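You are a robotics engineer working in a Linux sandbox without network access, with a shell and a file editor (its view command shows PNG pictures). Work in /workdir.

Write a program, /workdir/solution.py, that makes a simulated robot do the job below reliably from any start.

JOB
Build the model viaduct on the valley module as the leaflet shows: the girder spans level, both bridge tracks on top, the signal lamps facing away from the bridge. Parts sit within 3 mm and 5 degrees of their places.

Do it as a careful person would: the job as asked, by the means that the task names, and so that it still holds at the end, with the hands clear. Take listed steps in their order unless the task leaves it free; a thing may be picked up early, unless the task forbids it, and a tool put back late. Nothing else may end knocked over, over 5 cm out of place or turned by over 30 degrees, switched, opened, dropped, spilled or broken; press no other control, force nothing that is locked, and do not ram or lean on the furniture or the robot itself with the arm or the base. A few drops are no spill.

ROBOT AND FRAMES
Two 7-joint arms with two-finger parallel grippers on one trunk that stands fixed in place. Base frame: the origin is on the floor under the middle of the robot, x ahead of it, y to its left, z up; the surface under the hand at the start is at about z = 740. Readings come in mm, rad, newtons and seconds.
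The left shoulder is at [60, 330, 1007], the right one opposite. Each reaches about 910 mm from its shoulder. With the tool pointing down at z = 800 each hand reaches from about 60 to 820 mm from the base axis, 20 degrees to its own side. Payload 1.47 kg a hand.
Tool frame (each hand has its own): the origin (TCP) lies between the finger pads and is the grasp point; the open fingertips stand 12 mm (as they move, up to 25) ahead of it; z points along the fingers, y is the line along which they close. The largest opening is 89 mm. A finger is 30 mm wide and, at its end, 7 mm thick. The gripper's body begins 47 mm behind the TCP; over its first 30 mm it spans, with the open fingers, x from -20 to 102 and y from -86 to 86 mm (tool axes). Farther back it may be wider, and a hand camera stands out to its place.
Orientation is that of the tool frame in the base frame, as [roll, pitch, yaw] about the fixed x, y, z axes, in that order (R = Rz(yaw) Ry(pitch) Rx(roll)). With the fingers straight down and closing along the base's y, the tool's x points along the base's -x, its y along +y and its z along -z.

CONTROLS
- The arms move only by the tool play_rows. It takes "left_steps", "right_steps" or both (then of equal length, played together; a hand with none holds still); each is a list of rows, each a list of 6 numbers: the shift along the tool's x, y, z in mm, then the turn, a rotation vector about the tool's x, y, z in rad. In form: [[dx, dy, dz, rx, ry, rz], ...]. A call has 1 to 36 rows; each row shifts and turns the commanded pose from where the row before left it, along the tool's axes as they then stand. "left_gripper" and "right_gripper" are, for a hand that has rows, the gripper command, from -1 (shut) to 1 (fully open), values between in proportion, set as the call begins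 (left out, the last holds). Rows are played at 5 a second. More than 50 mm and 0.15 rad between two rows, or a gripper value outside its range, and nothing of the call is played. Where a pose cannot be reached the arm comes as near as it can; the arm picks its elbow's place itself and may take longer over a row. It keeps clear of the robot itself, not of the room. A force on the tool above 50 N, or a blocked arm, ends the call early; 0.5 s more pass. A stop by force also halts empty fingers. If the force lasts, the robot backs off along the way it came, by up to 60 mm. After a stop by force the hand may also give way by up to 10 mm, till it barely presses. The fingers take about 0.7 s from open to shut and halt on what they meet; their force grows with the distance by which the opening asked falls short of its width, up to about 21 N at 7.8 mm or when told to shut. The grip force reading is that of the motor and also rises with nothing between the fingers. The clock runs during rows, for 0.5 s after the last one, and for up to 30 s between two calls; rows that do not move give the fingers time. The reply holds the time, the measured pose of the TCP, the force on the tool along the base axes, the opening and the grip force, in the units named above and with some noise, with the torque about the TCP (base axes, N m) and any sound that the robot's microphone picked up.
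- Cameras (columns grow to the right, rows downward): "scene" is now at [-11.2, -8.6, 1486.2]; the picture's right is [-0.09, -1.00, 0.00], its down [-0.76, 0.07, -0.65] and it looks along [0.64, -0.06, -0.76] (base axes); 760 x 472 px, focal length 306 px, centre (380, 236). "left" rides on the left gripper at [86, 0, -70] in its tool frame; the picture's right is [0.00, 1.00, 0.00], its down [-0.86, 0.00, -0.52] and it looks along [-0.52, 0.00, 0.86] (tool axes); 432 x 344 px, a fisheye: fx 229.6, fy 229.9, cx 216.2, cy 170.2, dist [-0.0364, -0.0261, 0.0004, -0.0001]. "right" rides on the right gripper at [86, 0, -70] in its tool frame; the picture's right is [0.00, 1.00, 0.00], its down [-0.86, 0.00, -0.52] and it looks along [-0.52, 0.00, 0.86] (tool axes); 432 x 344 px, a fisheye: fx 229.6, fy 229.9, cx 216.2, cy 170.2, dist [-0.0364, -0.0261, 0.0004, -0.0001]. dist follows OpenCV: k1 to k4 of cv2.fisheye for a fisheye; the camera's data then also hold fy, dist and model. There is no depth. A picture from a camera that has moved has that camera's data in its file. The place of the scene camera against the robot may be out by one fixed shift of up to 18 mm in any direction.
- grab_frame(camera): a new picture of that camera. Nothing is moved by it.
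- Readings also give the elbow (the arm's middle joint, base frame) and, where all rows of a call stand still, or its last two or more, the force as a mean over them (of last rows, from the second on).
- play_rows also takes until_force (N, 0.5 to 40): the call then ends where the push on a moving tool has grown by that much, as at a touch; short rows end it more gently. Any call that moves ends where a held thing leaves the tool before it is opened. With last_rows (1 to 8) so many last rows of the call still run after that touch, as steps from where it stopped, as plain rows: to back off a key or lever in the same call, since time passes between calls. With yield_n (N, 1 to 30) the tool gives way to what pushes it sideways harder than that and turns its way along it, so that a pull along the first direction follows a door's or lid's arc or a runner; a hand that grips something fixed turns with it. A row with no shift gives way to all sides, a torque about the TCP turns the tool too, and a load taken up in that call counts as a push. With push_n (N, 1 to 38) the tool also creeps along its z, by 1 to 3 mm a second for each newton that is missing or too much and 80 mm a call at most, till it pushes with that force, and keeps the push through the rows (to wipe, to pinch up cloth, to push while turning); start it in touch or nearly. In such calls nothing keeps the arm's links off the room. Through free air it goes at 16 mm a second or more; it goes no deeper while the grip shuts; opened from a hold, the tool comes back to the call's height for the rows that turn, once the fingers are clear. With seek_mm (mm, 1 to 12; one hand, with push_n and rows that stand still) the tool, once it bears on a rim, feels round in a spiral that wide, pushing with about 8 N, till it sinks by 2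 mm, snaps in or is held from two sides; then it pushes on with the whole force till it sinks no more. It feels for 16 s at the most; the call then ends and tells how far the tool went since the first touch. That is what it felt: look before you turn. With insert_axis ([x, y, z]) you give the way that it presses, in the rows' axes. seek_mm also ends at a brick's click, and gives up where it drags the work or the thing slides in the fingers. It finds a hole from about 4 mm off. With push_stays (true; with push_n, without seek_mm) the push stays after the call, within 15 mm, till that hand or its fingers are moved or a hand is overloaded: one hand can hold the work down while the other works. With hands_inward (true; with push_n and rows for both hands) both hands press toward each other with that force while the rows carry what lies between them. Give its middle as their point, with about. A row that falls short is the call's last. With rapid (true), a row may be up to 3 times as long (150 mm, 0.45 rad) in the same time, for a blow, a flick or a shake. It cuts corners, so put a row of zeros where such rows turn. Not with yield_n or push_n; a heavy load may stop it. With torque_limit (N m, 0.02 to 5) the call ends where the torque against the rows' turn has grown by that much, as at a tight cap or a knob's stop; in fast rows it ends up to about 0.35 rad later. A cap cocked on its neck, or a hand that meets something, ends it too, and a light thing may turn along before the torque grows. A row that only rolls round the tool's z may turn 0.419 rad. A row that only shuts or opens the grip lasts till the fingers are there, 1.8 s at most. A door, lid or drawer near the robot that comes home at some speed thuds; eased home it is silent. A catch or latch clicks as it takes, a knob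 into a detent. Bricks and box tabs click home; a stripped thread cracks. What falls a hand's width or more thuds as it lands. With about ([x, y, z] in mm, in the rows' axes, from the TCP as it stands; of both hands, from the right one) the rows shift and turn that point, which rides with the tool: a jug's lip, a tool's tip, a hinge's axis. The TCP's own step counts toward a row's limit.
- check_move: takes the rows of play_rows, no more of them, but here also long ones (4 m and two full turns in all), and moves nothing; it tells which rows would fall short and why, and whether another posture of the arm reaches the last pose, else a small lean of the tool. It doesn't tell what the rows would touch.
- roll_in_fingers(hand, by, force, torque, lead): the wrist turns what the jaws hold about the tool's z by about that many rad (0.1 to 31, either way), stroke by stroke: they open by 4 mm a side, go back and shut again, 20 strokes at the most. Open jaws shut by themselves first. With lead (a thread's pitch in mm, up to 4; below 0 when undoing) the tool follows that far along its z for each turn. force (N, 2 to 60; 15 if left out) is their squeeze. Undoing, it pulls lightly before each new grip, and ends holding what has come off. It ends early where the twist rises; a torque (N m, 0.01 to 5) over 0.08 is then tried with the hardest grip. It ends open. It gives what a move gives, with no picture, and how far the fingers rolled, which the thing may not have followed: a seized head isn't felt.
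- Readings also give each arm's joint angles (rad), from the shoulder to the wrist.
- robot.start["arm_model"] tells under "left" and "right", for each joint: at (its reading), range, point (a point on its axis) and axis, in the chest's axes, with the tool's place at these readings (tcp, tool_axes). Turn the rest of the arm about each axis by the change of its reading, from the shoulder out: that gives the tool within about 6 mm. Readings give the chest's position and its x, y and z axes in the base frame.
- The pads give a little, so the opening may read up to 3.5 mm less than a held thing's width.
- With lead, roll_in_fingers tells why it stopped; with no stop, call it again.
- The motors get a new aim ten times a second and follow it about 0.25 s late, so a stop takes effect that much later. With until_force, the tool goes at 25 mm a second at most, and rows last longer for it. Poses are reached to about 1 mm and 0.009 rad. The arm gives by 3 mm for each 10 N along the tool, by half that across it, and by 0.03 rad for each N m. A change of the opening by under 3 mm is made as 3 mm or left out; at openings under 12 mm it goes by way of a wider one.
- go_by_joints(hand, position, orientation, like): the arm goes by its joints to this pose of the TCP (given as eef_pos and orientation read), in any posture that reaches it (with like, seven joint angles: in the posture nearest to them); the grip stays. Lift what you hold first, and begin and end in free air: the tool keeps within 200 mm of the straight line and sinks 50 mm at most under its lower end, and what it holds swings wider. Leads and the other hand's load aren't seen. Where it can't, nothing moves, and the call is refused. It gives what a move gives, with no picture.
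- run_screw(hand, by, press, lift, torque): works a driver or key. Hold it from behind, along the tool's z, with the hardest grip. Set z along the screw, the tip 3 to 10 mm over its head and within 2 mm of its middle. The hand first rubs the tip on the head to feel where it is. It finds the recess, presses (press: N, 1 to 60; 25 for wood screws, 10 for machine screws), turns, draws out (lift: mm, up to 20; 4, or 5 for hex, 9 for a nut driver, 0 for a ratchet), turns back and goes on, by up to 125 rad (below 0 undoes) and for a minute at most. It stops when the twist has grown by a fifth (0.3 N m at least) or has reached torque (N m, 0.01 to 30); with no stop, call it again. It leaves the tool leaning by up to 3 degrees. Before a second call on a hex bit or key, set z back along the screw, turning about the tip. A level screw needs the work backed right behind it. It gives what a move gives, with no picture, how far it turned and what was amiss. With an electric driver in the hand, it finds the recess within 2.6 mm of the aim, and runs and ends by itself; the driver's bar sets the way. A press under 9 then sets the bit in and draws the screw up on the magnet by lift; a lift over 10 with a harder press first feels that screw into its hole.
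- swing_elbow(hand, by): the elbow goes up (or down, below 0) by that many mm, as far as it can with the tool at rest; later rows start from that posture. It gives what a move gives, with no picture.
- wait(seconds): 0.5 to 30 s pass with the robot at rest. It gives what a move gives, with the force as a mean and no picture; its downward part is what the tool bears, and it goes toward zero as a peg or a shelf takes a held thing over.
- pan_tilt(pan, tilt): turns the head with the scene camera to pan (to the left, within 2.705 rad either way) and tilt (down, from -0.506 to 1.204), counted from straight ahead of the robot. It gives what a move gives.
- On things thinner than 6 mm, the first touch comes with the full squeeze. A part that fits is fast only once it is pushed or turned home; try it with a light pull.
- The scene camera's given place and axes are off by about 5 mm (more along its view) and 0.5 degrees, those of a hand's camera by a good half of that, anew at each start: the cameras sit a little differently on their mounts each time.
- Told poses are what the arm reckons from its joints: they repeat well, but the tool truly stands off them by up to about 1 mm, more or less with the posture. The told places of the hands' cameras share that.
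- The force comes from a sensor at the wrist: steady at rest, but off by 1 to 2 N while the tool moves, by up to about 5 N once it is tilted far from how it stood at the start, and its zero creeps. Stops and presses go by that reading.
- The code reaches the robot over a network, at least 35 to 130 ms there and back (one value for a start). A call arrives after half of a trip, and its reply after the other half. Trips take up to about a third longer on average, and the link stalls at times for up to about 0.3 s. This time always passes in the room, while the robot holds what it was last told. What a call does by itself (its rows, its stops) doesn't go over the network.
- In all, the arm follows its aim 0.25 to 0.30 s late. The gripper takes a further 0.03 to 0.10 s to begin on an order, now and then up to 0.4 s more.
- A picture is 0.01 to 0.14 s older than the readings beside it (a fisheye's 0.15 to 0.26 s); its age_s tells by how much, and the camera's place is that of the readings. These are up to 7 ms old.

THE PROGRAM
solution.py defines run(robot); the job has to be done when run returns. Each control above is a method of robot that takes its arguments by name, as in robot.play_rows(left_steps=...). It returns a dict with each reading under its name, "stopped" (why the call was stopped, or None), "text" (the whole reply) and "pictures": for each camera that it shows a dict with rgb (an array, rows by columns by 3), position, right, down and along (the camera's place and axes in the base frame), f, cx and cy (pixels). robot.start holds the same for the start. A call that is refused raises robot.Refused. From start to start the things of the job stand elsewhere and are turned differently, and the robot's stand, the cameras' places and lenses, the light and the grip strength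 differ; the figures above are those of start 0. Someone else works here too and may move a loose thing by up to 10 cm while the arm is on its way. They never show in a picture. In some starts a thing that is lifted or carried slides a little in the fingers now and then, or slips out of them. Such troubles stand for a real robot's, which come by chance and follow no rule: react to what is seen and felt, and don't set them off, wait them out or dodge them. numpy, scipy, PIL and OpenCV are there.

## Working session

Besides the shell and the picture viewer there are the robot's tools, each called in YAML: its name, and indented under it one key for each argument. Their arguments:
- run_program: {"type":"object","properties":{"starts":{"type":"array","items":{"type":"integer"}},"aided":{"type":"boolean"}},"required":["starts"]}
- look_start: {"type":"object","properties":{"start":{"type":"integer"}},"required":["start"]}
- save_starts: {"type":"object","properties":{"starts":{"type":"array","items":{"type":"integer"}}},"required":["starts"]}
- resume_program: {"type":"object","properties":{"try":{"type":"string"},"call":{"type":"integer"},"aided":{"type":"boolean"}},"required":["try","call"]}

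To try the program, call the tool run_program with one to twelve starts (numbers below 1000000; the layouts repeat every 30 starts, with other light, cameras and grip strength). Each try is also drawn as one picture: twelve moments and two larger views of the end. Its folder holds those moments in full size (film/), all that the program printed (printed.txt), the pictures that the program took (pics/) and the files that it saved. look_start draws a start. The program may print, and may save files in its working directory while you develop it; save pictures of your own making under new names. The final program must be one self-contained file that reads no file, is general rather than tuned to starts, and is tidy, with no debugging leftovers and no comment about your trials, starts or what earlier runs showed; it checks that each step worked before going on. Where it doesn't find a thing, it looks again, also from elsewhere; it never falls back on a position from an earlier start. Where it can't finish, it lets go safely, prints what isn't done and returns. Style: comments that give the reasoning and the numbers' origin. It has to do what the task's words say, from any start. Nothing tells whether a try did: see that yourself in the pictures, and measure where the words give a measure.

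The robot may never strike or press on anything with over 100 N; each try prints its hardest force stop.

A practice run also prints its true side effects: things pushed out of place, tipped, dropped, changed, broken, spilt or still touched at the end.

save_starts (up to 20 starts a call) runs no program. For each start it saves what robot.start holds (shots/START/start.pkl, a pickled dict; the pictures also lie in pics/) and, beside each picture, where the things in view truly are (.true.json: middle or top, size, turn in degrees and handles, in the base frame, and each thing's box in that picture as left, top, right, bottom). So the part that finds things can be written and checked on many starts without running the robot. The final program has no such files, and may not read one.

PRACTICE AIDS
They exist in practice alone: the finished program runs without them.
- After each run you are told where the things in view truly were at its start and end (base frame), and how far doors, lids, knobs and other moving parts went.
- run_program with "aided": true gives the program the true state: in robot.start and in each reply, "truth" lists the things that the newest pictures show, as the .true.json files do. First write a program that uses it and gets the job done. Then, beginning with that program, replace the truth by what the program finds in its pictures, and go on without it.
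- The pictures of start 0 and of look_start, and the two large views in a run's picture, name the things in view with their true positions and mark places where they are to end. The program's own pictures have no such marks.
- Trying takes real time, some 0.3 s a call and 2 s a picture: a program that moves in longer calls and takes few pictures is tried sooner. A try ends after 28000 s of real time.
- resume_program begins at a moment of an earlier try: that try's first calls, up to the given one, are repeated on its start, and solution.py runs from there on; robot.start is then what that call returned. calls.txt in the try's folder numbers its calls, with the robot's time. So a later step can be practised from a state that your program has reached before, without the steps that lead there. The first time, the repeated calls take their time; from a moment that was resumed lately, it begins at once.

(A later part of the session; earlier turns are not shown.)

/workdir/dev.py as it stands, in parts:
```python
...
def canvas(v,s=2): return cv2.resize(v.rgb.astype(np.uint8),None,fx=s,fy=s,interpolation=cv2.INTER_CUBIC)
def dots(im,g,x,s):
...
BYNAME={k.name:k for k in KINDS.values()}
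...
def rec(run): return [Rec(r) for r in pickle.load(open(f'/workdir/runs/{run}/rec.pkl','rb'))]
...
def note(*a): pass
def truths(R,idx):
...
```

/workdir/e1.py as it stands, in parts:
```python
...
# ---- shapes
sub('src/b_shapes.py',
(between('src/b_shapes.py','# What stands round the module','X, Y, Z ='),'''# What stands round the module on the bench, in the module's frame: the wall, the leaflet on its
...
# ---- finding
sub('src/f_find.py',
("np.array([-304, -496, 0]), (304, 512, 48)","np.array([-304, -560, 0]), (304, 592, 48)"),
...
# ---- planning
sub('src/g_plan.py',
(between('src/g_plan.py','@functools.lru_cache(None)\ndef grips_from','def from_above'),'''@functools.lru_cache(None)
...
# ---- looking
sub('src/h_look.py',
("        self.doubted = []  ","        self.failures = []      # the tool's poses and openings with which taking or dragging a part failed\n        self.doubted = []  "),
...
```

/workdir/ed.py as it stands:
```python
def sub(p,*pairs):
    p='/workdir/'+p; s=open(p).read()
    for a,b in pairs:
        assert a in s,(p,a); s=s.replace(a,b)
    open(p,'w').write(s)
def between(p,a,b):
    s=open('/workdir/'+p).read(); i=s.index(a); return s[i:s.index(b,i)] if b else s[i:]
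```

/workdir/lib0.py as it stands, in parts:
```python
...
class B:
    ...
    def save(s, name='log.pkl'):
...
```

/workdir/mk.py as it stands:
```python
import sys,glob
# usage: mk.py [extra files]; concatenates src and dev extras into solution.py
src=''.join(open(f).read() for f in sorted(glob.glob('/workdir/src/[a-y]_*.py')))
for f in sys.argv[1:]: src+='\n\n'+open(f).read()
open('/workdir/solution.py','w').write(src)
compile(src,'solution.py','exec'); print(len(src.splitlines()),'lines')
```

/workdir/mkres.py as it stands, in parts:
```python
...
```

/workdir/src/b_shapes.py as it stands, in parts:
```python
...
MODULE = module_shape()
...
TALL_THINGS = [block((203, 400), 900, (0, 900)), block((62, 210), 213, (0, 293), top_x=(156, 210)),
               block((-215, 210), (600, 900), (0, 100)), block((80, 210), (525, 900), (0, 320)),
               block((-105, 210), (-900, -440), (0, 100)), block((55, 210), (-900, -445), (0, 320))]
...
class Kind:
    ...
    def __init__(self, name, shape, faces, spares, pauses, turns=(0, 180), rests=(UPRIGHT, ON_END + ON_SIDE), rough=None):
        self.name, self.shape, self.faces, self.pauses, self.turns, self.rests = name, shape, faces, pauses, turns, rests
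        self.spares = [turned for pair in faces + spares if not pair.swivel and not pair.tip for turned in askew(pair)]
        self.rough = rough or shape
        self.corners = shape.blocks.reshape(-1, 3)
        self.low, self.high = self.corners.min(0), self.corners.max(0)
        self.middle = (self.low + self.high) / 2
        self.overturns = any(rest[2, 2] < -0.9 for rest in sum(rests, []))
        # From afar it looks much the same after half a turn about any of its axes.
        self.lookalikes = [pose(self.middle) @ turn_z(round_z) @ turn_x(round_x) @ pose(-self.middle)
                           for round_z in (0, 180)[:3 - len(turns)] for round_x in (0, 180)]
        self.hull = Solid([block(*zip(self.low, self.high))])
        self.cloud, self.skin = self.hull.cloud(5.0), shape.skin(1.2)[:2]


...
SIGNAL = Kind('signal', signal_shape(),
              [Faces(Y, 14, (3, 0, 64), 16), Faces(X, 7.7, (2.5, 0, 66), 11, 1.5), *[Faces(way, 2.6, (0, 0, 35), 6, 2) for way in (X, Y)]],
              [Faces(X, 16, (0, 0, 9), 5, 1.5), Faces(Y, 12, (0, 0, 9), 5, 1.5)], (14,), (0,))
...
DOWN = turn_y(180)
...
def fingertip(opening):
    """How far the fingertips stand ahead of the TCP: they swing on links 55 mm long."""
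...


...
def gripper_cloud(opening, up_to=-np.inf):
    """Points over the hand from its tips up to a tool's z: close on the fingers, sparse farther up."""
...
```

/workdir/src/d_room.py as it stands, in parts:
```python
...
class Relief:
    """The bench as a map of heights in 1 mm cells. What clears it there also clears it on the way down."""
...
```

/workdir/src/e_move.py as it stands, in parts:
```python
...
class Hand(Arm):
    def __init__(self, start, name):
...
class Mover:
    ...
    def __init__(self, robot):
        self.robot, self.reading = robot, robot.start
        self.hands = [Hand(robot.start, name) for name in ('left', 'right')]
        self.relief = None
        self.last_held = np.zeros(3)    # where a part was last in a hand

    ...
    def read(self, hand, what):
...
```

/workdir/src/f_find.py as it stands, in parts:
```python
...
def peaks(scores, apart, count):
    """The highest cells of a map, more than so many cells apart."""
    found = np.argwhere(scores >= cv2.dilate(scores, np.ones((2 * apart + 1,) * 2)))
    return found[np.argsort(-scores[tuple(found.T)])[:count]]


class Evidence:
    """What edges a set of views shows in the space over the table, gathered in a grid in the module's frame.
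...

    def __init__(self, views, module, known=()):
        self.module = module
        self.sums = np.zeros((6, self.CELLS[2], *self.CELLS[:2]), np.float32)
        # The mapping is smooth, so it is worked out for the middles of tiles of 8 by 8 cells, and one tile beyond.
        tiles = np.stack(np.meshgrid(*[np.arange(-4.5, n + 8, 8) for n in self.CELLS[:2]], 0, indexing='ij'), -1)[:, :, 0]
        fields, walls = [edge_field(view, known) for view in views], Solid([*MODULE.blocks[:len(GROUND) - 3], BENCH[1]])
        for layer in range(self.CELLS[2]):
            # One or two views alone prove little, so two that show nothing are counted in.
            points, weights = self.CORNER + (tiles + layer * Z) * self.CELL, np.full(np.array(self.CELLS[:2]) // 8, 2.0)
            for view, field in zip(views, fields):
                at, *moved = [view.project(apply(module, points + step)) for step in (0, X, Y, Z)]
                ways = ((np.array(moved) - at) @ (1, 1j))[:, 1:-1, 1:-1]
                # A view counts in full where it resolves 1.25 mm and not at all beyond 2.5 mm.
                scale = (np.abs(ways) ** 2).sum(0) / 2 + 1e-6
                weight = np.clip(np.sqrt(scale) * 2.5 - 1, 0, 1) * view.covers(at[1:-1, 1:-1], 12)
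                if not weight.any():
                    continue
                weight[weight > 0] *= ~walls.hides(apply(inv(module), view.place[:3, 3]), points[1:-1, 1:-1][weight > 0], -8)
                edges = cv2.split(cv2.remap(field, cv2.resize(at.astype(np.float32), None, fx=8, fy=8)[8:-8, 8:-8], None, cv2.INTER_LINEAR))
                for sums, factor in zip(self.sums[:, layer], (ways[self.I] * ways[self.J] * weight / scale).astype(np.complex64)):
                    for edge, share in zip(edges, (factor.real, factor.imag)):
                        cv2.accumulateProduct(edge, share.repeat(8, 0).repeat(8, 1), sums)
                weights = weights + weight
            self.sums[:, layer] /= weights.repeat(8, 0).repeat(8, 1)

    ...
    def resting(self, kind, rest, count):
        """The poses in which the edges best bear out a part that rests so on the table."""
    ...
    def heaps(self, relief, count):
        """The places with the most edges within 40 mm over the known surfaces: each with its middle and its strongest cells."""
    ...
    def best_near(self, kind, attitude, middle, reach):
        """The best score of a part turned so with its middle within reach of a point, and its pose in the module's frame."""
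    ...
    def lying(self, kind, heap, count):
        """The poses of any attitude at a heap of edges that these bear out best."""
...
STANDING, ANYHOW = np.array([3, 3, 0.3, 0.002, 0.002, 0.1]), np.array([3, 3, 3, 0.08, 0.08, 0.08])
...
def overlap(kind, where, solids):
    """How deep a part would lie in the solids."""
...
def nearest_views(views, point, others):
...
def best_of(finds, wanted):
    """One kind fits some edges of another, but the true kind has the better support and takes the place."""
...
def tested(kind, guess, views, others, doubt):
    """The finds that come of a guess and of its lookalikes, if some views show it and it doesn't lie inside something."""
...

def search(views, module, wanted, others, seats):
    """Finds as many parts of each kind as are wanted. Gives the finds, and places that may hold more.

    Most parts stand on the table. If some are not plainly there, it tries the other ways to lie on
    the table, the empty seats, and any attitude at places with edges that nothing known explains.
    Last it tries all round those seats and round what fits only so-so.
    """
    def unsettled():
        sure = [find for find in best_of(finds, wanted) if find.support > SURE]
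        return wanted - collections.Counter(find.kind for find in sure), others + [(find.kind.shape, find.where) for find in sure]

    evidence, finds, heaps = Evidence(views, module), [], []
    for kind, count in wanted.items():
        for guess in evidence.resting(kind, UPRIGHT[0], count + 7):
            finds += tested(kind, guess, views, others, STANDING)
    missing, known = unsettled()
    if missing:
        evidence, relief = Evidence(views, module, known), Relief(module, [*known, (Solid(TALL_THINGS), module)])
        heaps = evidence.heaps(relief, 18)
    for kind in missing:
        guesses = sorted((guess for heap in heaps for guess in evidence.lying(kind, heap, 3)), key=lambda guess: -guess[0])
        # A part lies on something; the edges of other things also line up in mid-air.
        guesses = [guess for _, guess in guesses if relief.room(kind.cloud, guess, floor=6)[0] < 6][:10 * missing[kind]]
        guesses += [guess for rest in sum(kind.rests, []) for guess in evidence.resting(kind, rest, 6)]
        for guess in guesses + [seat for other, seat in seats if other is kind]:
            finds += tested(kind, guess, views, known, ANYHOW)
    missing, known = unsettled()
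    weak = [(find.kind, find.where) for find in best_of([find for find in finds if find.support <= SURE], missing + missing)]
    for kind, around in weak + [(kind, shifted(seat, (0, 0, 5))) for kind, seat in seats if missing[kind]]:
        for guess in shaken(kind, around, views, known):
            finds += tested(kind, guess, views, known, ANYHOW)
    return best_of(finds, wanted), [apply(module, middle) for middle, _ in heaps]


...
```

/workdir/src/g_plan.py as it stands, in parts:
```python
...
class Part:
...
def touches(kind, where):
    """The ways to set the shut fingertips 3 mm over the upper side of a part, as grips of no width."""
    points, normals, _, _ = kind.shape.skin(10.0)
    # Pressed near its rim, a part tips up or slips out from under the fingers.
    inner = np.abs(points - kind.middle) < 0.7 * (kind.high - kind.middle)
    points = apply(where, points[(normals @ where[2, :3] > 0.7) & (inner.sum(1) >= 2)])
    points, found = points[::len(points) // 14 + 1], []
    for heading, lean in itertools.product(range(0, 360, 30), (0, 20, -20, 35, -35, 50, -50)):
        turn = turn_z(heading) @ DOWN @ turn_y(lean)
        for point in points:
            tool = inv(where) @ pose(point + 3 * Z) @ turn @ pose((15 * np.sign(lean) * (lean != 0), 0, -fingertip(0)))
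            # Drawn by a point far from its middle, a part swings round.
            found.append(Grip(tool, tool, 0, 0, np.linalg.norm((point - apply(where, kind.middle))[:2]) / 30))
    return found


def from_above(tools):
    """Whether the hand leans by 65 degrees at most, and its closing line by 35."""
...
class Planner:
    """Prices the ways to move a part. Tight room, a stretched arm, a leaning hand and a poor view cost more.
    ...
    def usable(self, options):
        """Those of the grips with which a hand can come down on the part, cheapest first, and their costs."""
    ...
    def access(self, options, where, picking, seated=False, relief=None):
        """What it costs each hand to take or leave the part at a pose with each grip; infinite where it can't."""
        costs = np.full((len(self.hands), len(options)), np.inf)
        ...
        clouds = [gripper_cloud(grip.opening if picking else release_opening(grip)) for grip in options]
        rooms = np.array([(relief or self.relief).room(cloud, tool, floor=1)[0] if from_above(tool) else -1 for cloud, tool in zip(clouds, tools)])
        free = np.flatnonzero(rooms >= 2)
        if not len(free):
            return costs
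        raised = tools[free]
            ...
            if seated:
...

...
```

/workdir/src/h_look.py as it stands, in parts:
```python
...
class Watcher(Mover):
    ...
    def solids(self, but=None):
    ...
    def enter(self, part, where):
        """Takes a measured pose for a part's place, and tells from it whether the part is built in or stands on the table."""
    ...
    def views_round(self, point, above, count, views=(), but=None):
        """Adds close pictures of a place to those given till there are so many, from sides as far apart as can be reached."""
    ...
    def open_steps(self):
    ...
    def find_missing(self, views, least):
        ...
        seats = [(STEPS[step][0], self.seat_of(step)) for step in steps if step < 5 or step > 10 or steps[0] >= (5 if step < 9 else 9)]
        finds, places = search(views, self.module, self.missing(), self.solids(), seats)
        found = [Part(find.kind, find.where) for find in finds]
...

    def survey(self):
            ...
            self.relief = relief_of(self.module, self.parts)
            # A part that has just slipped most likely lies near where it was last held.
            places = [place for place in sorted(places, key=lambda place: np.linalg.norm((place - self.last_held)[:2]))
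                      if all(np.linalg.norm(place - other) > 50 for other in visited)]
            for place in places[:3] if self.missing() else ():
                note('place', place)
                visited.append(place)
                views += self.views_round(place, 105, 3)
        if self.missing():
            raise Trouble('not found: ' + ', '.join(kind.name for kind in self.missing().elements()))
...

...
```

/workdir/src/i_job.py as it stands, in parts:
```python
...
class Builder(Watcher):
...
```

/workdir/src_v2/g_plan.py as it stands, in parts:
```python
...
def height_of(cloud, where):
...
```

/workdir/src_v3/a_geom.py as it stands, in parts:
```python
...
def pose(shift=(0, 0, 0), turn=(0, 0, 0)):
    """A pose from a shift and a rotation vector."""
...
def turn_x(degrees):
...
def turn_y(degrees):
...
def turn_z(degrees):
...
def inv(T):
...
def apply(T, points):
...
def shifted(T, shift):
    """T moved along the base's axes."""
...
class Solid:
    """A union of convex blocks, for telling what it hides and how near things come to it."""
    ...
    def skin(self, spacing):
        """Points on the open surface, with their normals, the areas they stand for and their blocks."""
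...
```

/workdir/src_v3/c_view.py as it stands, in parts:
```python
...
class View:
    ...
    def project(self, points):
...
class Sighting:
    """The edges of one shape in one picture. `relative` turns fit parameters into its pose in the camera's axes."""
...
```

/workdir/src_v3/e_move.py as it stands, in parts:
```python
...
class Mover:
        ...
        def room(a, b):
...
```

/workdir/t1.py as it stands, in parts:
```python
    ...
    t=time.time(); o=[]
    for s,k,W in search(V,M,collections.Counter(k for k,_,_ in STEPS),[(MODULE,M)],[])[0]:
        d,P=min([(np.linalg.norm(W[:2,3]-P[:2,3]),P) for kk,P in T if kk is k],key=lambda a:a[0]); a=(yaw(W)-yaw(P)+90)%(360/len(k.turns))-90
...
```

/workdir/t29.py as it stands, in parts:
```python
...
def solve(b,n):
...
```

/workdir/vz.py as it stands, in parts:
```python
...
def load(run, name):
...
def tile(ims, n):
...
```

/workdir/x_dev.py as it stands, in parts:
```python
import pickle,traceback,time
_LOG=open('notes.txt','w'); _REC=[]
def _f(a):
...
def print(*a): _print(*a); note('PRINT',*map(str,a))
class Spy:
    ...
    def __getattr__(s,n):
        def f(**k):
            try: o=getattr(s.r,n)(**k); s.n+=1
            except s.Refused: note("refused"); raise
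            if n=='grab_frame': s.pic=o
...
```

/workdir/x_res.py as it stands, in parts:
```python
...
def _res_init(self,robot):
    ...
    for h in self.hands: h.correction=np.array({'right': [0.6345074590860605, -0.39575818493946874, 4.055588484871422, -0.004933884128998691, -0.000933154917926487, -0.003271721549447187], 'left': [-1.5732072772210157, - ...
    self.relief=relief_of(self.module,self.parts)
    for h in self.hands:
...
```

View /workdir/v/a.png

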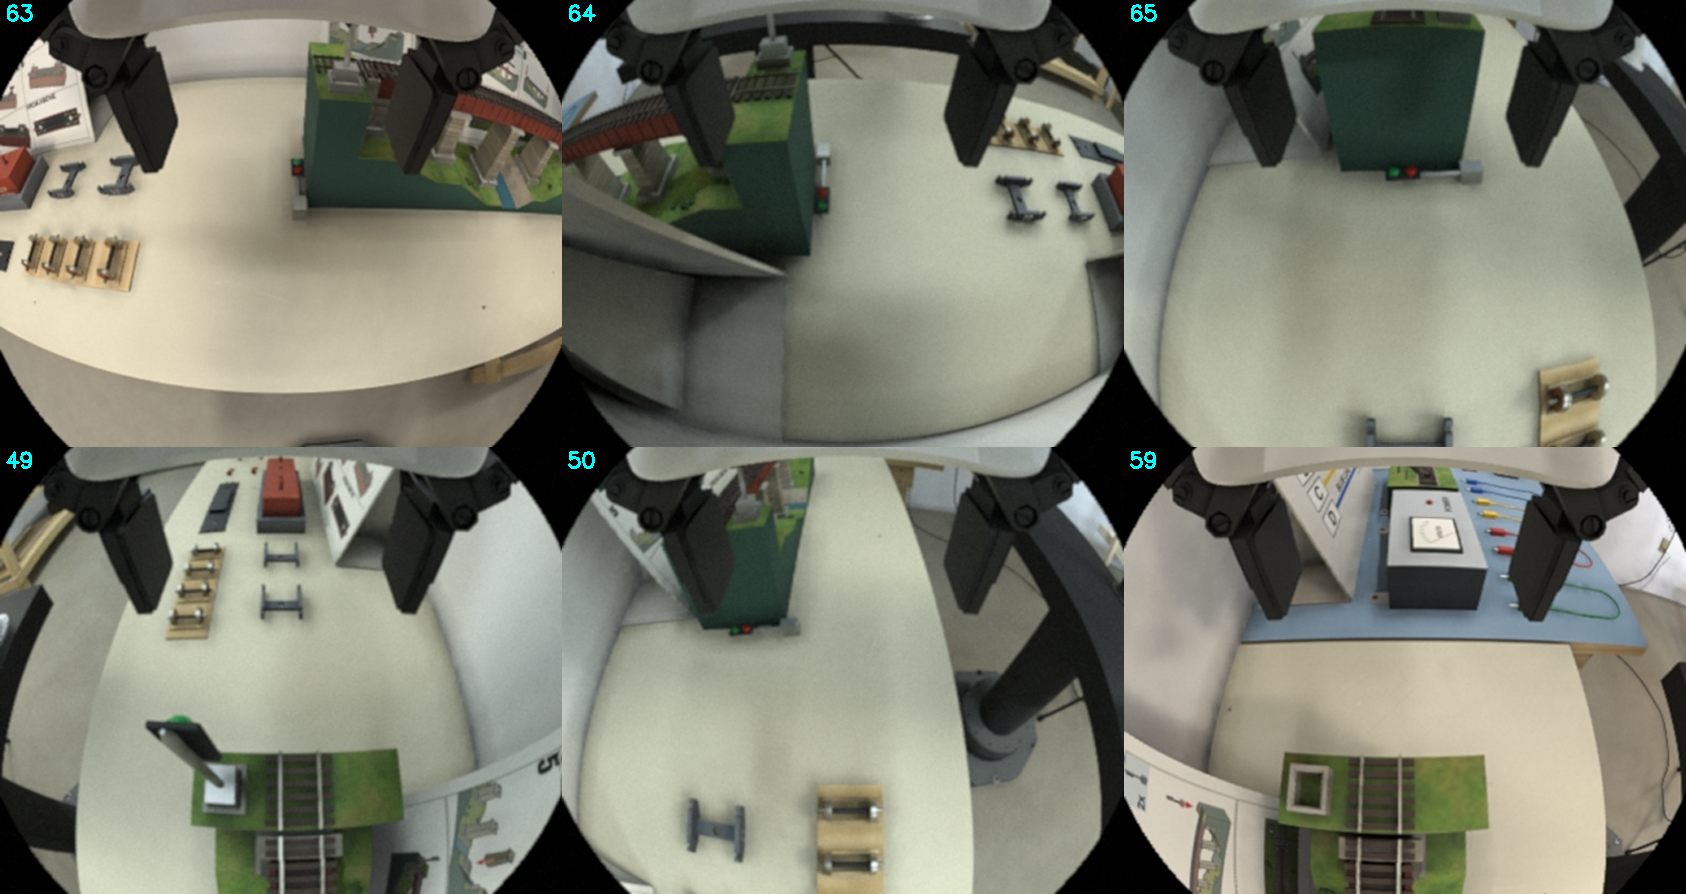

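```bash
cd /workdir && cat > t34.py <<'E'
exec(open('/workdir/dev.py').read())
R=rec('037_start36'); idx=list(range(43,66)); V=[R[i]['view'] for i in idx]; M=R[65]['module']; P=[(BYNAME[a],w) for a,w,_ in R[65]['parts']]
others=[(MODULE,M)]+[(k.shape,w) for k,w in P]; print(len(P))
t=[t for t in truths(R,idx) if t['name']=='track signal']; print(t)
k=SIGNAL; c=np.array([621,146,746.])
G=pose(c)@turn_z(0)@turn_y(90)@turn_z(180)@pose(-k.middle); print(G[:3,:3].round(1))
for g in (G,G@pose(k.middle)@turn_z(180)@pose(-k.middle)):
    F=tested(k,g,V,others,ANYHOW); print([(round(f.support,2),apply(f.where,k.middle),f.where[2,:3].round(2)) for f in F], overlap(k,g,others))
W=max(F+tested(k,G,V,others,ANYHOW),key=lambda f:f.support).where
ims=[]
for v in nearest_views(V,c,others):
    g=Sighting(v,k.shape,W,lambda x:inv(v.place)@W,others); im=canvas(v,5); dots(im,g,None,5); p=v.project(c)*5
    ims.append(cv2.getRectSubPix(im,(420,420),tuple(map(float,p))))
vz.save('a',vz.tile(ims,5))
E=Evidence(V,M,others)
for rest in sum(k.rests,[]): print([int(np.linalg.norm(apply(g,k.middle)-c)) for g in E.resting(k,rest,6)])
rel=Relief(M,[*others,(Solid(TALL_THINGS),M)]); H=E.heaps(rel,18); print([int(np.linalg.norm(apply(M,h[0])-c)) for h in H])
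L=sorted((g for h in H for g in E.lying(k,h,3)),key=lambda g:-g[0]); print([(round(float(s)),int(np.linalg.norm(apply(g,k.middle)-c))) for s,g in L[:30]])
A=inv(M)@W; print(E.best_near(k,shifted(A,-A[:3,3]),apply(A,k.middle),4)[0])
pickle.dump((M,[(a,w,b) for a,w,b in R[65]['parts']],W),open('sigwall.pkl','wb'))
E
OMP_NUM_THREADS=1 python3 t34.py
```

```text
12
[{'name': 'track signal', 'centre': [621.0, 146.0, 746.0], 'size': [16.0, 14.0, 82.0], 'yaw': 0.0, 'tilt': 96, 'foot_top_z': [734.0, 758.0]}, {'name': 'track signal', 'centre': [614.0, 119.0, 909.0], 'size': [16.0, 14.0, 82.0], 'yaw': 90.0, 'tilt': 0, 'foot_top_z': [868.0, 950.0]}]
[[-0. -0.  1.]
 [ 0. -1.  0.]
 [ 1.  0.  0.]]
[(np.float64(0.72), array([621.1, 146.6, 745.2]), array([ 1. , -0. , -0.1])), (np.float64(0.64), array([621.6, 146.4, 746.9]), array([-1.,  0., -0.])), (np.float64(0.53), array([617.7, 146.6, 745.6]), array([-1., -0.,  0.]))] -0.3628850611173675
[(np.float64(0.64), array([621.6, 146.4, 746.9]), array([-1.,  0., -0.])), (np.float64(0.53), array([617.7, 146.6, 745.6]), array([-1., -0.,  0.])), (np.float64(0.72), array([621.1, 146.6, 745.2]), array([ 1. , -0. , -0.1]))] -0.35692693869148684
[300, 545, 701, 691, 336, 324]
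[669, 251, 240, 230, 229, 629]
[665, 243, 237, 253, 665, 631]
[667, 665, 635, 631, 634, 667]
[673, 631, 633, 673, 635, 673]
[658, 186, 238, 690, 623, 534, 190, 493, 202, 636, 281, 671, 235, 217, 207, 275, 29, 643]
[(31, 646), (31, 654), (31, 637), (31, 653), (30, 651), (30, 669), (30, 667), (30, 249), (30, 642), (29, 250), (29, 254), (29, 250), (29, 668), (29, 234), (29, 243), (28, 241), (28, 253), (28, 238), (28, 639), (28, 649), (28, 637), (28, 637), (28, 649), (27, 639), (27, 641), (26, 640), (25, 551), (24, 205), (23, 528), (23, 549)]
15.445056
```

View /workdir/v/a.png

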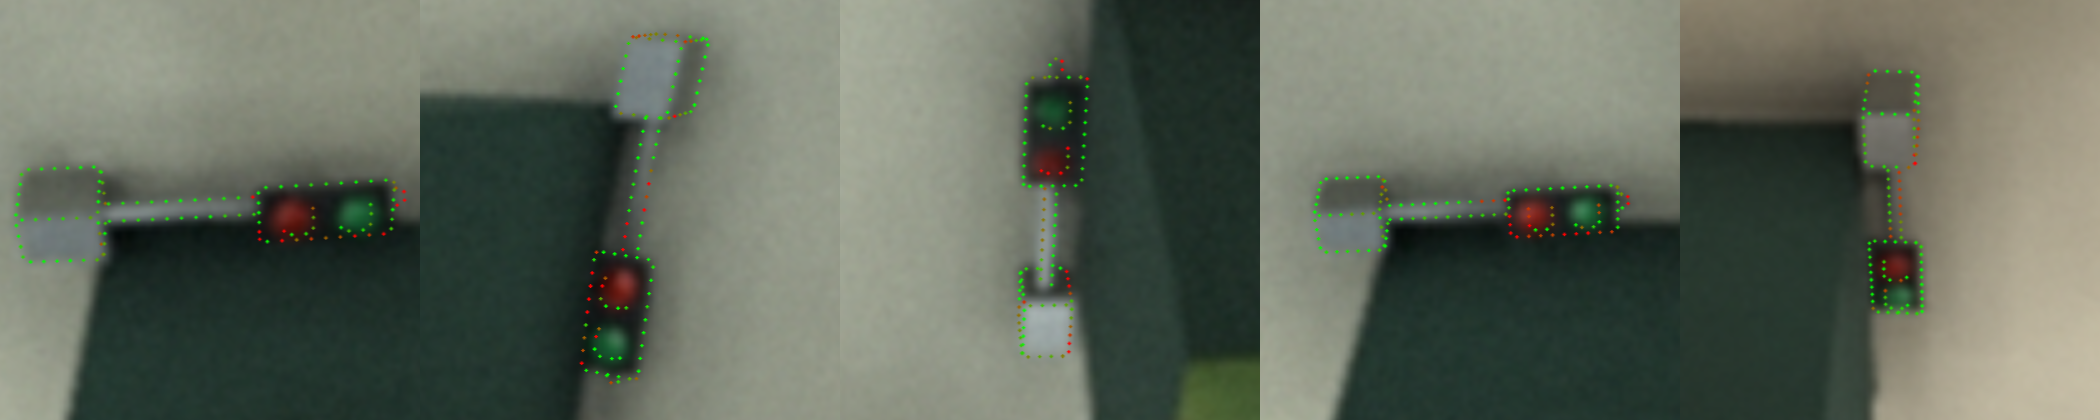

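```bash
cd /workdir && python3 - <<'E'
from ed import *
sub('src/f_find.py',
("""    def __init__(self, views, module, known=()):
        self.module = module
""","""    def __init__(self, views, module, known=(), focus=None):
        \"\"\"Leaves out the edges of the known solids, and with a focus all that lies over 160 mm from it.\"\"\"
        self.module = module
"""),
("""                if not weight.any():
                    continue
""","""                if focus is not None:
                    weight *= np.linalg.norm((apply(module, points[1:-1, 1:-1]) - focus)[..., :2], axis=-1) < 160
                if not weight.any():
                    continue
"""),
("""    found = np.argwhere(scores >= cv2.dilate(scores, np.ones((2 * apart + 1,) * 2)))""","""    found = np.argwhere((scores > 0) & (scores >= cv2.dilate(scores, np.ones((2 * apart + 1,) * 2))))"""),
("def search(views, module, wanted, others, seats):","def search(views, module, wanted, others, seats, lost_at):"),
("""    the table, the empty seats, and any attitude at places with edges that nothing known explains.
""","""    the table, the empty seats, and any attitude at places with edges that nothing known explains:
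    first round the point where a part was lost, as the other kits' edges crowd out faint ones.
"""),
("""    missing, known = unsettled()
    if missing:
        evidence, relief = Evidence(views, module, known), Relief(module, [*known, (Solid(TALL_THINGS), module)])
        heaps = evidence.heaps(relief, 18)
    for kind in missing:
        guesses = sorted((guess for heap in heaps for guess in evidence.lying(kind, heap, 3)), key=lambda guess: -guess[0])
        # A part lies on something; the edges of other things also line up in mid-air.
        guesses = [guess for _, guess in guesses if relief.room(kind.cloud, guess, floor=6)[0] < 6][:10 * missing[kind]]
        guesses += [guess for rest in sum(kind.rests, []) for guess in evidence.resting(kind, rest, 6)]
        for guess in guesses + [seat for other, seat in seats if other is kind]:
            finds += tested(kind, guess, views, known, ANYHOW)
""","""    for focus, count in [(lost_at, 7)] * (lost_at is not None) + [(None, 18)]:
        missing, known = unsettled()
        if not missing:
            break
        evidence, relief = Evidence(views, module, known, focus), Relief(module, [*known, (Solid(TALL_THINGS), module)])
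        heaps = evidence.heaps(relief, count)
        places += [apply(module, middle) for middle, _ in heaps]
        for kind in missing:
            guesses = sorted((guess for heap in heaps for guess in evidence.lying(kind, heap, 3)), key=lambda guess: -guess[0])
            # A part lies on something; the edges of other things also line up in mid-air.
            guesses = [guess for _, guess in guesses if relief.room(kind.cloud, guess, floor=6)[0] < 6][:10 * missing[kind]]
            guesses += [guess for rest in sum(kind.rests, []) for guess in evidence.resting(kind, rest, 6)]
            for guess in guesses + [seat for other, seat in seats if other is kind]:
                finds += tested(kind, guess, views, known, ANYHOW)
"""),
("evidence, finds, heaps = Evidence(views, module), [], []","evidence, finds, places = Evidence(views, module), [], []"),
("    return best_of(finds, wanted), [apply(module, middle) for middle, _ in heaps]","    return best_of(finds, wanted), places"))
sub('src/h_look.py',("self.solids(), seats)","self.solids(), seats, self.last_held)"),
("""            # A part that has just slipped most likely lies near where it was last held.
            places = [place for place in sorted(places, key=lambda place: np.linalg.norm((place - self.last_held)[:2]))
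                      if all(np.linalg.norm(place - other) > 50 for other in visited)]
            for place in places[:3] if self.missing() else ():
                note('place', place)
                visited.append(place)
                views += self.views_round(place, 105, 3)
""","""            fresh = (place for place in places if all(np.linalg.norm(place - other) > 50 for other in visited))
            for place in itertools.islice(fresh, 3 if self.missing() else 0):
                note('place', place)
                visited.append(place)
                views += self.views_round(place, 105, 3)
"""))
sub('src/e_move.py',("self.last_held = np.zeros(3)    # where a part was last in a hand","self.last_held = None           # where a part was last in a hand"))
E
cat > t35.py <<'E'
__name__='x'
exec(open('t29.py').read())
M,P,W=pickle.load(open('sigwall.pkl','rb')); st=LAY[6][0]
b=Builder.__new__(Builder); b.hands=[Hand(st,h) for h in('left','right')]; b.module=M; b.failures=[]; b.parts=[]
for a,w,_ in P: p=Part(BYNAME[a],w); b.enter(p,w); b.parts.append(p)
p=Part(SIGNAL,W); b.enter(p,W); b.parts.append(p); print(b.open_steps()); t=time.time(); print(solve(b,12),time.time()-t)
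E
export OMP_NUM_THREADS=1; python3 t35.py & python3 - <<'E'
exec(open('/workdir/dev.py').read())
R=rec('037_start36'); M=R[62]['module']; P=[(BYNAME[a],w) for a,w,_ in R[62]['parts']]; others=[(MODULE,M)]+[(k.shape,w) for k,w in P]
for hi in (63,66):
    V=[R[i]['view'] for i in range(43,hi)]; t=time.time()
    F,pl=search(V,M,collections.Counter([SIGNAL]),others,[],np.array([558,164,878.])); print([(f.support,apply(f.where,SIGNAL.middle)) for f in F],np.array(pl[:4]).tolist(),time.time()-t)
E
wait
```

```text
[12]
['X'] 6.394505023956299
[(np.float64(0.694834437308127), array([620.9, 146.6, 745.5]))] [[533.450774607247, 308.92870381635214, 748.0], [645.1739073205348, 162.7167288733636, 748.0], [591.1550545362692, 152.81907542055757, 748.0], [649.0260921716639, 84.70928902386763, 904.0]] 48.99038910865784
[(np.float64(0.7189640874509322), array([621.1, 146.7, 745.3]))] [[533.450774607247, 308.92870381635214, 748.0], [645.1739073205348, 162.7167288733636, 748.0], [649.0223022237918, 82.70929261479708, 906.0], [570.908743833877, 22.85720830969231, 752.0]] 41.26848077774048
```

```bash
cd /workdir && python3 - <<'E'
from ed import *
sub('src/g_plan.py',
("""    for heading, lean in itertools.product(range(0, 360, 30), (0, 20, -20, 35, -35, 50, -50)):
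        turn = turn_z(heading) @ DOWN @ turn_y(lean)
        for point in points:
            tool = inv(where) @ pose(point + 3 * Z) @ turn @ pose((15 * np.sign(lean) * (lean != 0), 0, -fingertip(0)))
""","""    leans = [np.eye(4), *[turn(degrees) for turn in (turn_y, turn_x) for degrees in (20, -20, 35, -35, 50, -50)]]
    for heading, lean in itertools.product(range(0, 360, 30), leans):
        # Together the tips are 30 by 14 mm; leaning, they touch with their lowest edge.
        edge = np.r_[np.sign(lean[2, :2].round(3)) * (15, 7), fingertip(0)]
        for point in points:
            tool = inv(where) @ pose(point + 3 * Z) @ turn_z(heading) @ DOWN @ lean @ pose(-edge)
"""),
("""        rooms = np.array([(relief or self.relief).room(cloud, tool, floor=1)[0] if from_above(tool) else -1 for cloud, tool in zip(clouds, tools)])
""","""        rooms = np.array([(relief or self.relief).room(cloud, tool, floor=1)[0] if from_above(tool) or not grip.width else -1
                          for grip, cloud, tool in zip(options, clouds, tools)])
"""))
E
export OMP_NUM_THREADS=1; cat >> t35.py <<'E'
W=p.where=pickle.load(open('sigwall.pkl','rb'))[2]; p.step=None
T=touches(SIGNAL,W); print(len(T),sorted({round(height_of(gripper_cloud(0),W@g.tool)) for g in T}))
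pl=Planner(b,p,(),True); o,c=pl.usable(T); print(len(o),c.min(1) if len(o) else 0)
print(sorted({tuple(apply(inv(M)@W,SIGNAL.shape.skin(10.0)[0])[i].round().tolist()) for i in np.flatnonzero(SIGNAL.shape.skin(10.0)[1]@W[2,:3]>.7)}))
E
python3 t35.py
```

```text
[12]
['X'] 8.919280052185059
1716 [-13, -12, -10, -9, -8, -7, -6, 1, 6, 7, 8, 9, 10, 11, 12, 13, 19]
0 0
[(-61.0, 236.0, 17.0), (-53.0, 236.0, 16.0), (-44.0, 236.0, 9.0), (-33.0, 236.0, 7.0), (-23.0, 236.0, 6.0), (-12.0, 236.0, 5.0), (-11.0, 236.0, 8.0), (-8.0, 236.0, 10.0), (-2.0, 236.0, 7.0), (-1.0, 236.0, 4.0), (4.0, 235.0, 8.0), (7.0, 235.0, 6.0), (9.0, 235.0, 3.0)]
```

```bash
cd /workdir && python3 - <<'E'
from ed import *
sub('src/g_plan.py',("kind.shape.skin(10.0)\n    # Pressed","kind.shape.skin(4.0)\n    # Pressed"),
("    points, found = points[::len(points) // 14 + 1], []\n","    points, found = np.random.default_rng(0).permutation(points)[:30], []\n"))
E
export OMP_NUM_THREADS=1; python3 t35.py | cut -c1-300
```

```text
[12]
['sigl0/50:10.1T', 'sigl14/2:2.9T', 'sigl14/45:3.1T', 'sigr14/0:0.4'] 5.474313735961914
4680 [-13, -10, -9, -8, -7, -6, -5, 1, 5, 6, 8, 9, 10, 11, 12, 13, 19]
16 [5.9 inf]
[(-61.0, 236.0, 17.0), (-53.0, 236.0, 16.0), (-44.0, 236.0, 9.0), (-33.0, 236.0, 7.0), (-23.0, 236.0, 6.0), (-12.0, 236.0, 5.0), (-11.0, 236.0, 8.0), (-8.0, 236.0, 10.0), (-2.0, 236.0, 7.0), (-1.0, 236.0, 4.0), (4.0, 235.0, 8.0), (7.0, 235.0, 6.0), (9.0, 235.0, 3.0)]
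```

```bash
cd /workdir && sed -i "s/^    self.relief=relief_of(self.module,self.parts)/    self.relief=relief_of(self.module,self.parts); self.last_held=self.read(self.hands[0],'eef_pos')*0+np.array({R[i-1]['tool'][:3,3].tolist()})/" mkres.py && python3 mkres.py 023_start36 594; python3 mk.py x_dev.py x_res.py
```

```text
call 2154
2019 lines
```

resume_program:
  try: "023_start36"
  call: 2154
  aided: true

```text
start 36: the program ran to its end; ended at 6242 s after 1230 calls; force stops 0; side effects: none; picture: runs/038_start36/film.png
truly, at the start (base frame, mm): short stone pier middle [646.0, -372.0, 774.0], turned -54.0 degrees; tall stone pier middle [517.0, 228.0, 790.0], turned 66.0 degrees; medium stone pier middle [766.0, 281.0, 782.0], turned -174.0 degrees; stone abutment middle [461.0, 196.0, 770.0], turned -174.0 degrees; bridge track middle [470.0, -1.0, 745.0], turned -85.0 degrees; track signal middle [562.0, 162.0, 781.0], turned 160.0 degrees; stone abutment middle [560.0, -337.0, 770.0], turned 140.0 degrees; bridge track middle [481.0, -197.0, 745.0], turned -99.0 degrees; track signal middle [571.0, -287.0, 781.0], turned -152.0 degrees; girder span middle [529.0, 77.0, 750.0], turned -95.0 degrees; girder span middle [545.0, -33.0, 750.0], turned -91.0 degrees; girder span middle [552.0, -166.0, 750.0], turned -105.0 degrees; girder span middle [526.0, -423.0, 750.0], turned -134.0 degrees; valley module middle [647.0, -90.0, 808.0], turned -90.0 degrees; green plug middle [478.0, -540.0, 746.0], turned -90.0 degrees; green lead middle [364.0, -569.0, 743.0]
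truly, at the end (base frame, mm): short stone pier middle [647.0, -2.0, 820.0], turned -90.0 degrees; tall stone pier middle [647.0, -90.0, 804.0], turned 90.0 degrees; medium stone pier middle [647.0, -179.0, 812.0], turned -90.0 degrees; stone abutment middle [647.0, 86.0, 842.0], turned 90.0 degrees; bridge track middle [648.0, -2.0, 868.0], turned -90.0 degrees; track signal middle [680.0, -299.0, 909.0], turned -90.0 degrees; stone abutment middle [647.0, -266.0, 842.0], turned -90.0 degrees; bridge track middle [648.0, -179.0, 868.0], turned -90.0 degrees; track signal middle [614.0, 119.0, 909.0], turned 89.0 degrees; girder span middle [648.0, 41.0, 858.0], turned 90.0 degrees; girder span middle [647.0, -46.0, 858.0], turned -90.0 degrees; girder span middle [647.0, -134.0, 858.0], turned -90.0 degrees; girder span middle [647.0, -223.0, 858.0], turned -90.0 degrees; green lead middle [364.0, -569.0, 743.0]; green plug middle [478.0, -540.0, 746.0], turned -90.0 degrees; wheelset middle [530.0, 456.0, 754.0], turned -90.0 degrees
the signal did not follow the fingers
the signal did not follow the fingers
the signal has been moved
the signal did not follow the fingers
no signal lies within reach
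the signal has been moved
the signal has been moved
the signal did not follow the fingers
the signal did not follow the fingers
```

```bash
cd /workdir; grep -n "dragged" runs/038_start36/notes.txt | sed 's/.*dragged/dragged/' | cut -c1-100; grep "^MOVE" runs/038_start36/notes.txt | cut -c1-60; python3 t33.py 038_start36 1 400 | grep -i signal | cut -c1-150; python3 notes.py 038_start36 | cut -c1-1500
```

```text
dragged [-49.1 84.0 -8.0] [-50.0 86.6 0.0] [2.0 -4.0 6.7] | #24 | #25
dragged [0.5 95.6 -7.1] [0.0 100.0 0.0] [-0.8 -4.8 7.5] | #52 | #53
dragged [-48.9 83.8 -8.8] [-50.0 86.6 0.0] [1.0 -3.5 6.8] | #128 | #129
dragged [-0.1 96.1 -8.1] [0.0 100.0 0.0] [-2.9 -3.3 7.7] | #227 | #228
dragged [20.0 30.4 -14.9] [50.0 86.6 0.0] [-3.8 -3.4 7.5] | #255 | #256
dragged [0.7 58.3 -3.9] [0.0 60.0 0.0] [-0.7 -2.0 4.4] | #283 | #284
MOVE signal left 7.83 0 50.00 False 4258.00 | #22 | near sig
MOVE signal left 10.22 0 50.00 False 4452.80 | #50 | near si
MOVE signal right 3.98 7.70 19.80 False 4698.10 | #89 | near
MOVE signal left 0.42 14 0.00 True 4757.20 | #95 | near sign
MOVE signal right 2.60 14 20.10 True 4806.00 | #103 | near s
MOVE signal left 14.06 0 50.00 False 4951.90 | #126 | near s
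MOVE signal left 15.90 0 50.00 False 5297.40 | #178 | near s
MOVE signal right 0.43 14 4.38 True 5439.30 | #202 | near si
MOVE signal left 16.44 0 50.00 False 5581.30 | #225 | near s
MOVE signal left 16.24 0 50.00 False 5766.60 | #253 | near s
MOVE signal left 16.34 0 35.00 False 5943.70 | #281 | near s
MOVE signal left 6.02 7.70 9.82 False 6001.10 | #287 | near 
MOVE signal right 4.68 7.70 45.15 False 6052.30 | #293 | nea
MOVE signal right 0.42 14 0.00 True 6102.90 | #299 | near si
93 | 348 | right | None | track signal [513.0, -11.0, 781.0] y-1.0 t0
101 | 381 | left | None | track signal [614.0, 119.0, 909.0] y89.0 t0
128 | 487 | left | None | track signal [619.0, 145.0, 746.0] y2.0 t96
227 | 847 | left | None | track signal [619.0, 146.0, 746.0] y0.0 t96
255 | 951 | left | None | track signal [625.0, 157.0, 747.0] y92.0 t89
283 | 1058 | left | None | track signal [624.0, 221.0, 747.0] y93.0 t89
291 | 1097 | left | None | track signal [512.0, -10.0, 747.0] y0.0 t89
297 | 1125 | right | None | track signal [514.0, -10.0, 781.0] y48.0 t0
304 | 1154 | right | None | track signal [680.0, -299.0, 909.0] y-90.0 t0
start36: <S sig0.70[1.0,-0.0,-0.1] 0.70> sigl0/50T#22 LEFT(-3.8 -1.0 0.5|2.3 0.2 -20.8|0.18) LEFT(-1.1 0.6 -0.0|1.4 2.1 -22.6|0.14) <the signal did not follow the fingers#28> <S sig0.72[1.0,0.0,-0.1] 0.70> sigl0/50T#50 LEFT(4.4 0.3 -0.8|0.1 2.8 4.2|0.16) LEFT(0.8 -0.7 -0.5|0.6 3.1 2.3|0.15) <the signal did not follow the fingers#56> <S sig0.62[-0.1,-1.0,0.0] P P P 0.59 0.56> sigr8/20T#89 LEFT(0.8 -2.4 -0.4|-0.1 0.2 0.9|0.73) sigl14/0#95 stuck 5.9,0.6 sigr14/20#103 near 0.12 <the signal has been moved#104> <S sig0.70[1.0,-0.0,-0.1] 0.73> sigl0/50T#126 LEFT(0.3 -1.0 0.0|1.0 -0.1 -0.6|0.15) LEFT(0.4 -1.2 -0.0|0.5 -0.3 -0.3|0.13) <the signal did not follow the fingers#132>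 <S sig0.65[-0.1,-1.0,-0.0] 0.66> <no signal lies within reach#154> <S sig0.65[-0.1,-1.0,0.0] 0.61 0.63> sigl0/50T#178 conf [0.53, 0.38] <the signal has been moved#180> <S sig0.56 0.62> sigr14/4#202 near 0.36 <the signal has been moved#203> <S sig0.74[1.0,0.0,-0.1] 0.73> sigl0/50T#225 LEFT(-1.2 -7.1 0.9|-2.1 -0.8 -1.4|0.18) LEFT(4.4 -0.4 0.2|0.9 -0.6 2.2|0.15) <the signal did not follow the fingers#231> <S sig0.70[1.0,-0.0,-0.1] 0.73> sigl0/50T#253 LEFT(4.7 5.1 -2.9|-4.8 -0.3 9.8|0.48) LEFT(-1.1 5.2 2.3|3.4 11.8 -0.2|0.40) <the signal did not follow the fingers#259> <S sig0.76[-0.0,1.0,-0.0] 0.72> sigl0/35T#281 LEFT(6.3 -2.4 -1.6|2.8 -1.4 -0.1|0.61) LEFT(7.5 -0.4 -1.1|-0.8 1.0 -1.4|0.67) sigl8/10T#287 sigr8/45T#293 SLID['1.6 -0.9 -2.6'] . <S >
```

```bash
cd /workdir && python3 - <<'E'
from ed import *
sub('src/b_shapes.py',
("""        # From afar it looks much the same after half a turn about any of its axes.
        self.lookalikes = [pose(self.middle) @ turn_z(round_z) @ turn_x(round_x) @ pose(-self.middle)
                           for round_z in (0, 180)[:3 - len(turns)] for round_x in (0, 180)]
""","""        # From afar it looks much the same after half a turn about any of its axes; a slim one also after a quarter.
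        slim = (self.high - self.low)[:2].max() < 20
        self.lookalikes = [pose(self.middle) @ turn_z(round_z) @ turn_x(round_x) @ pose(-self.middle)
                           for round_z in range(0, 360 // len(turns), 90 if slim else 180) for round_x in (0, 180)]
"""))
E
sed -i 's/\[(MODULE,M)\],\[\])\[0\]/[(MODULE,M)],[],None)[0]/' t1.py; export OMP_NUM_THREADS=1; (timeout 200 python3 t1.py 021_start22 021_start24 021_start25 021_start26 > o0 2>&1 &  timeout 200 python3 t1.py 023_start36 023_start37 023_start38 023_start41 > o1 2>&1; wait); cat o0 o1
```

```text
021_start22 13 . . . . . . . . . . . . . 25 s
021_start24 13 . . . . . . . . . . . . . 20 s
021_start25 13 . . . . . . . . sig72(1.1,-2) . . . bri66 26 s
021_start26 13 . . . . . . . . . . . . bri63 23 s
023_start36 13 . . . . . . . . . . . . . 109 s
023_start37 13 . . . . sig80(1.2,3) . . . . . . . . 22 s
023_start38 13 . . . . . . . . . . . . . 20 s
023_start41 13 . . . sig81(0.3,2) . . . sig78(0.3,-3) . . . . . 21 s
```

```bash
cd /workdir && python3 - <<'E'
from ed import *
sub('x_dev.py',("        def f(**k):\n","        def f(**k):\n            if time.time()-_T0>1500: raise RuntimeError('dev time limit')\n"),("_LOG=open(","_T0=time.time(); _LOG=open("))
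E
python3 mk.py x_dev.py; cp -r src src_v4
```

```text
2008 lines
```

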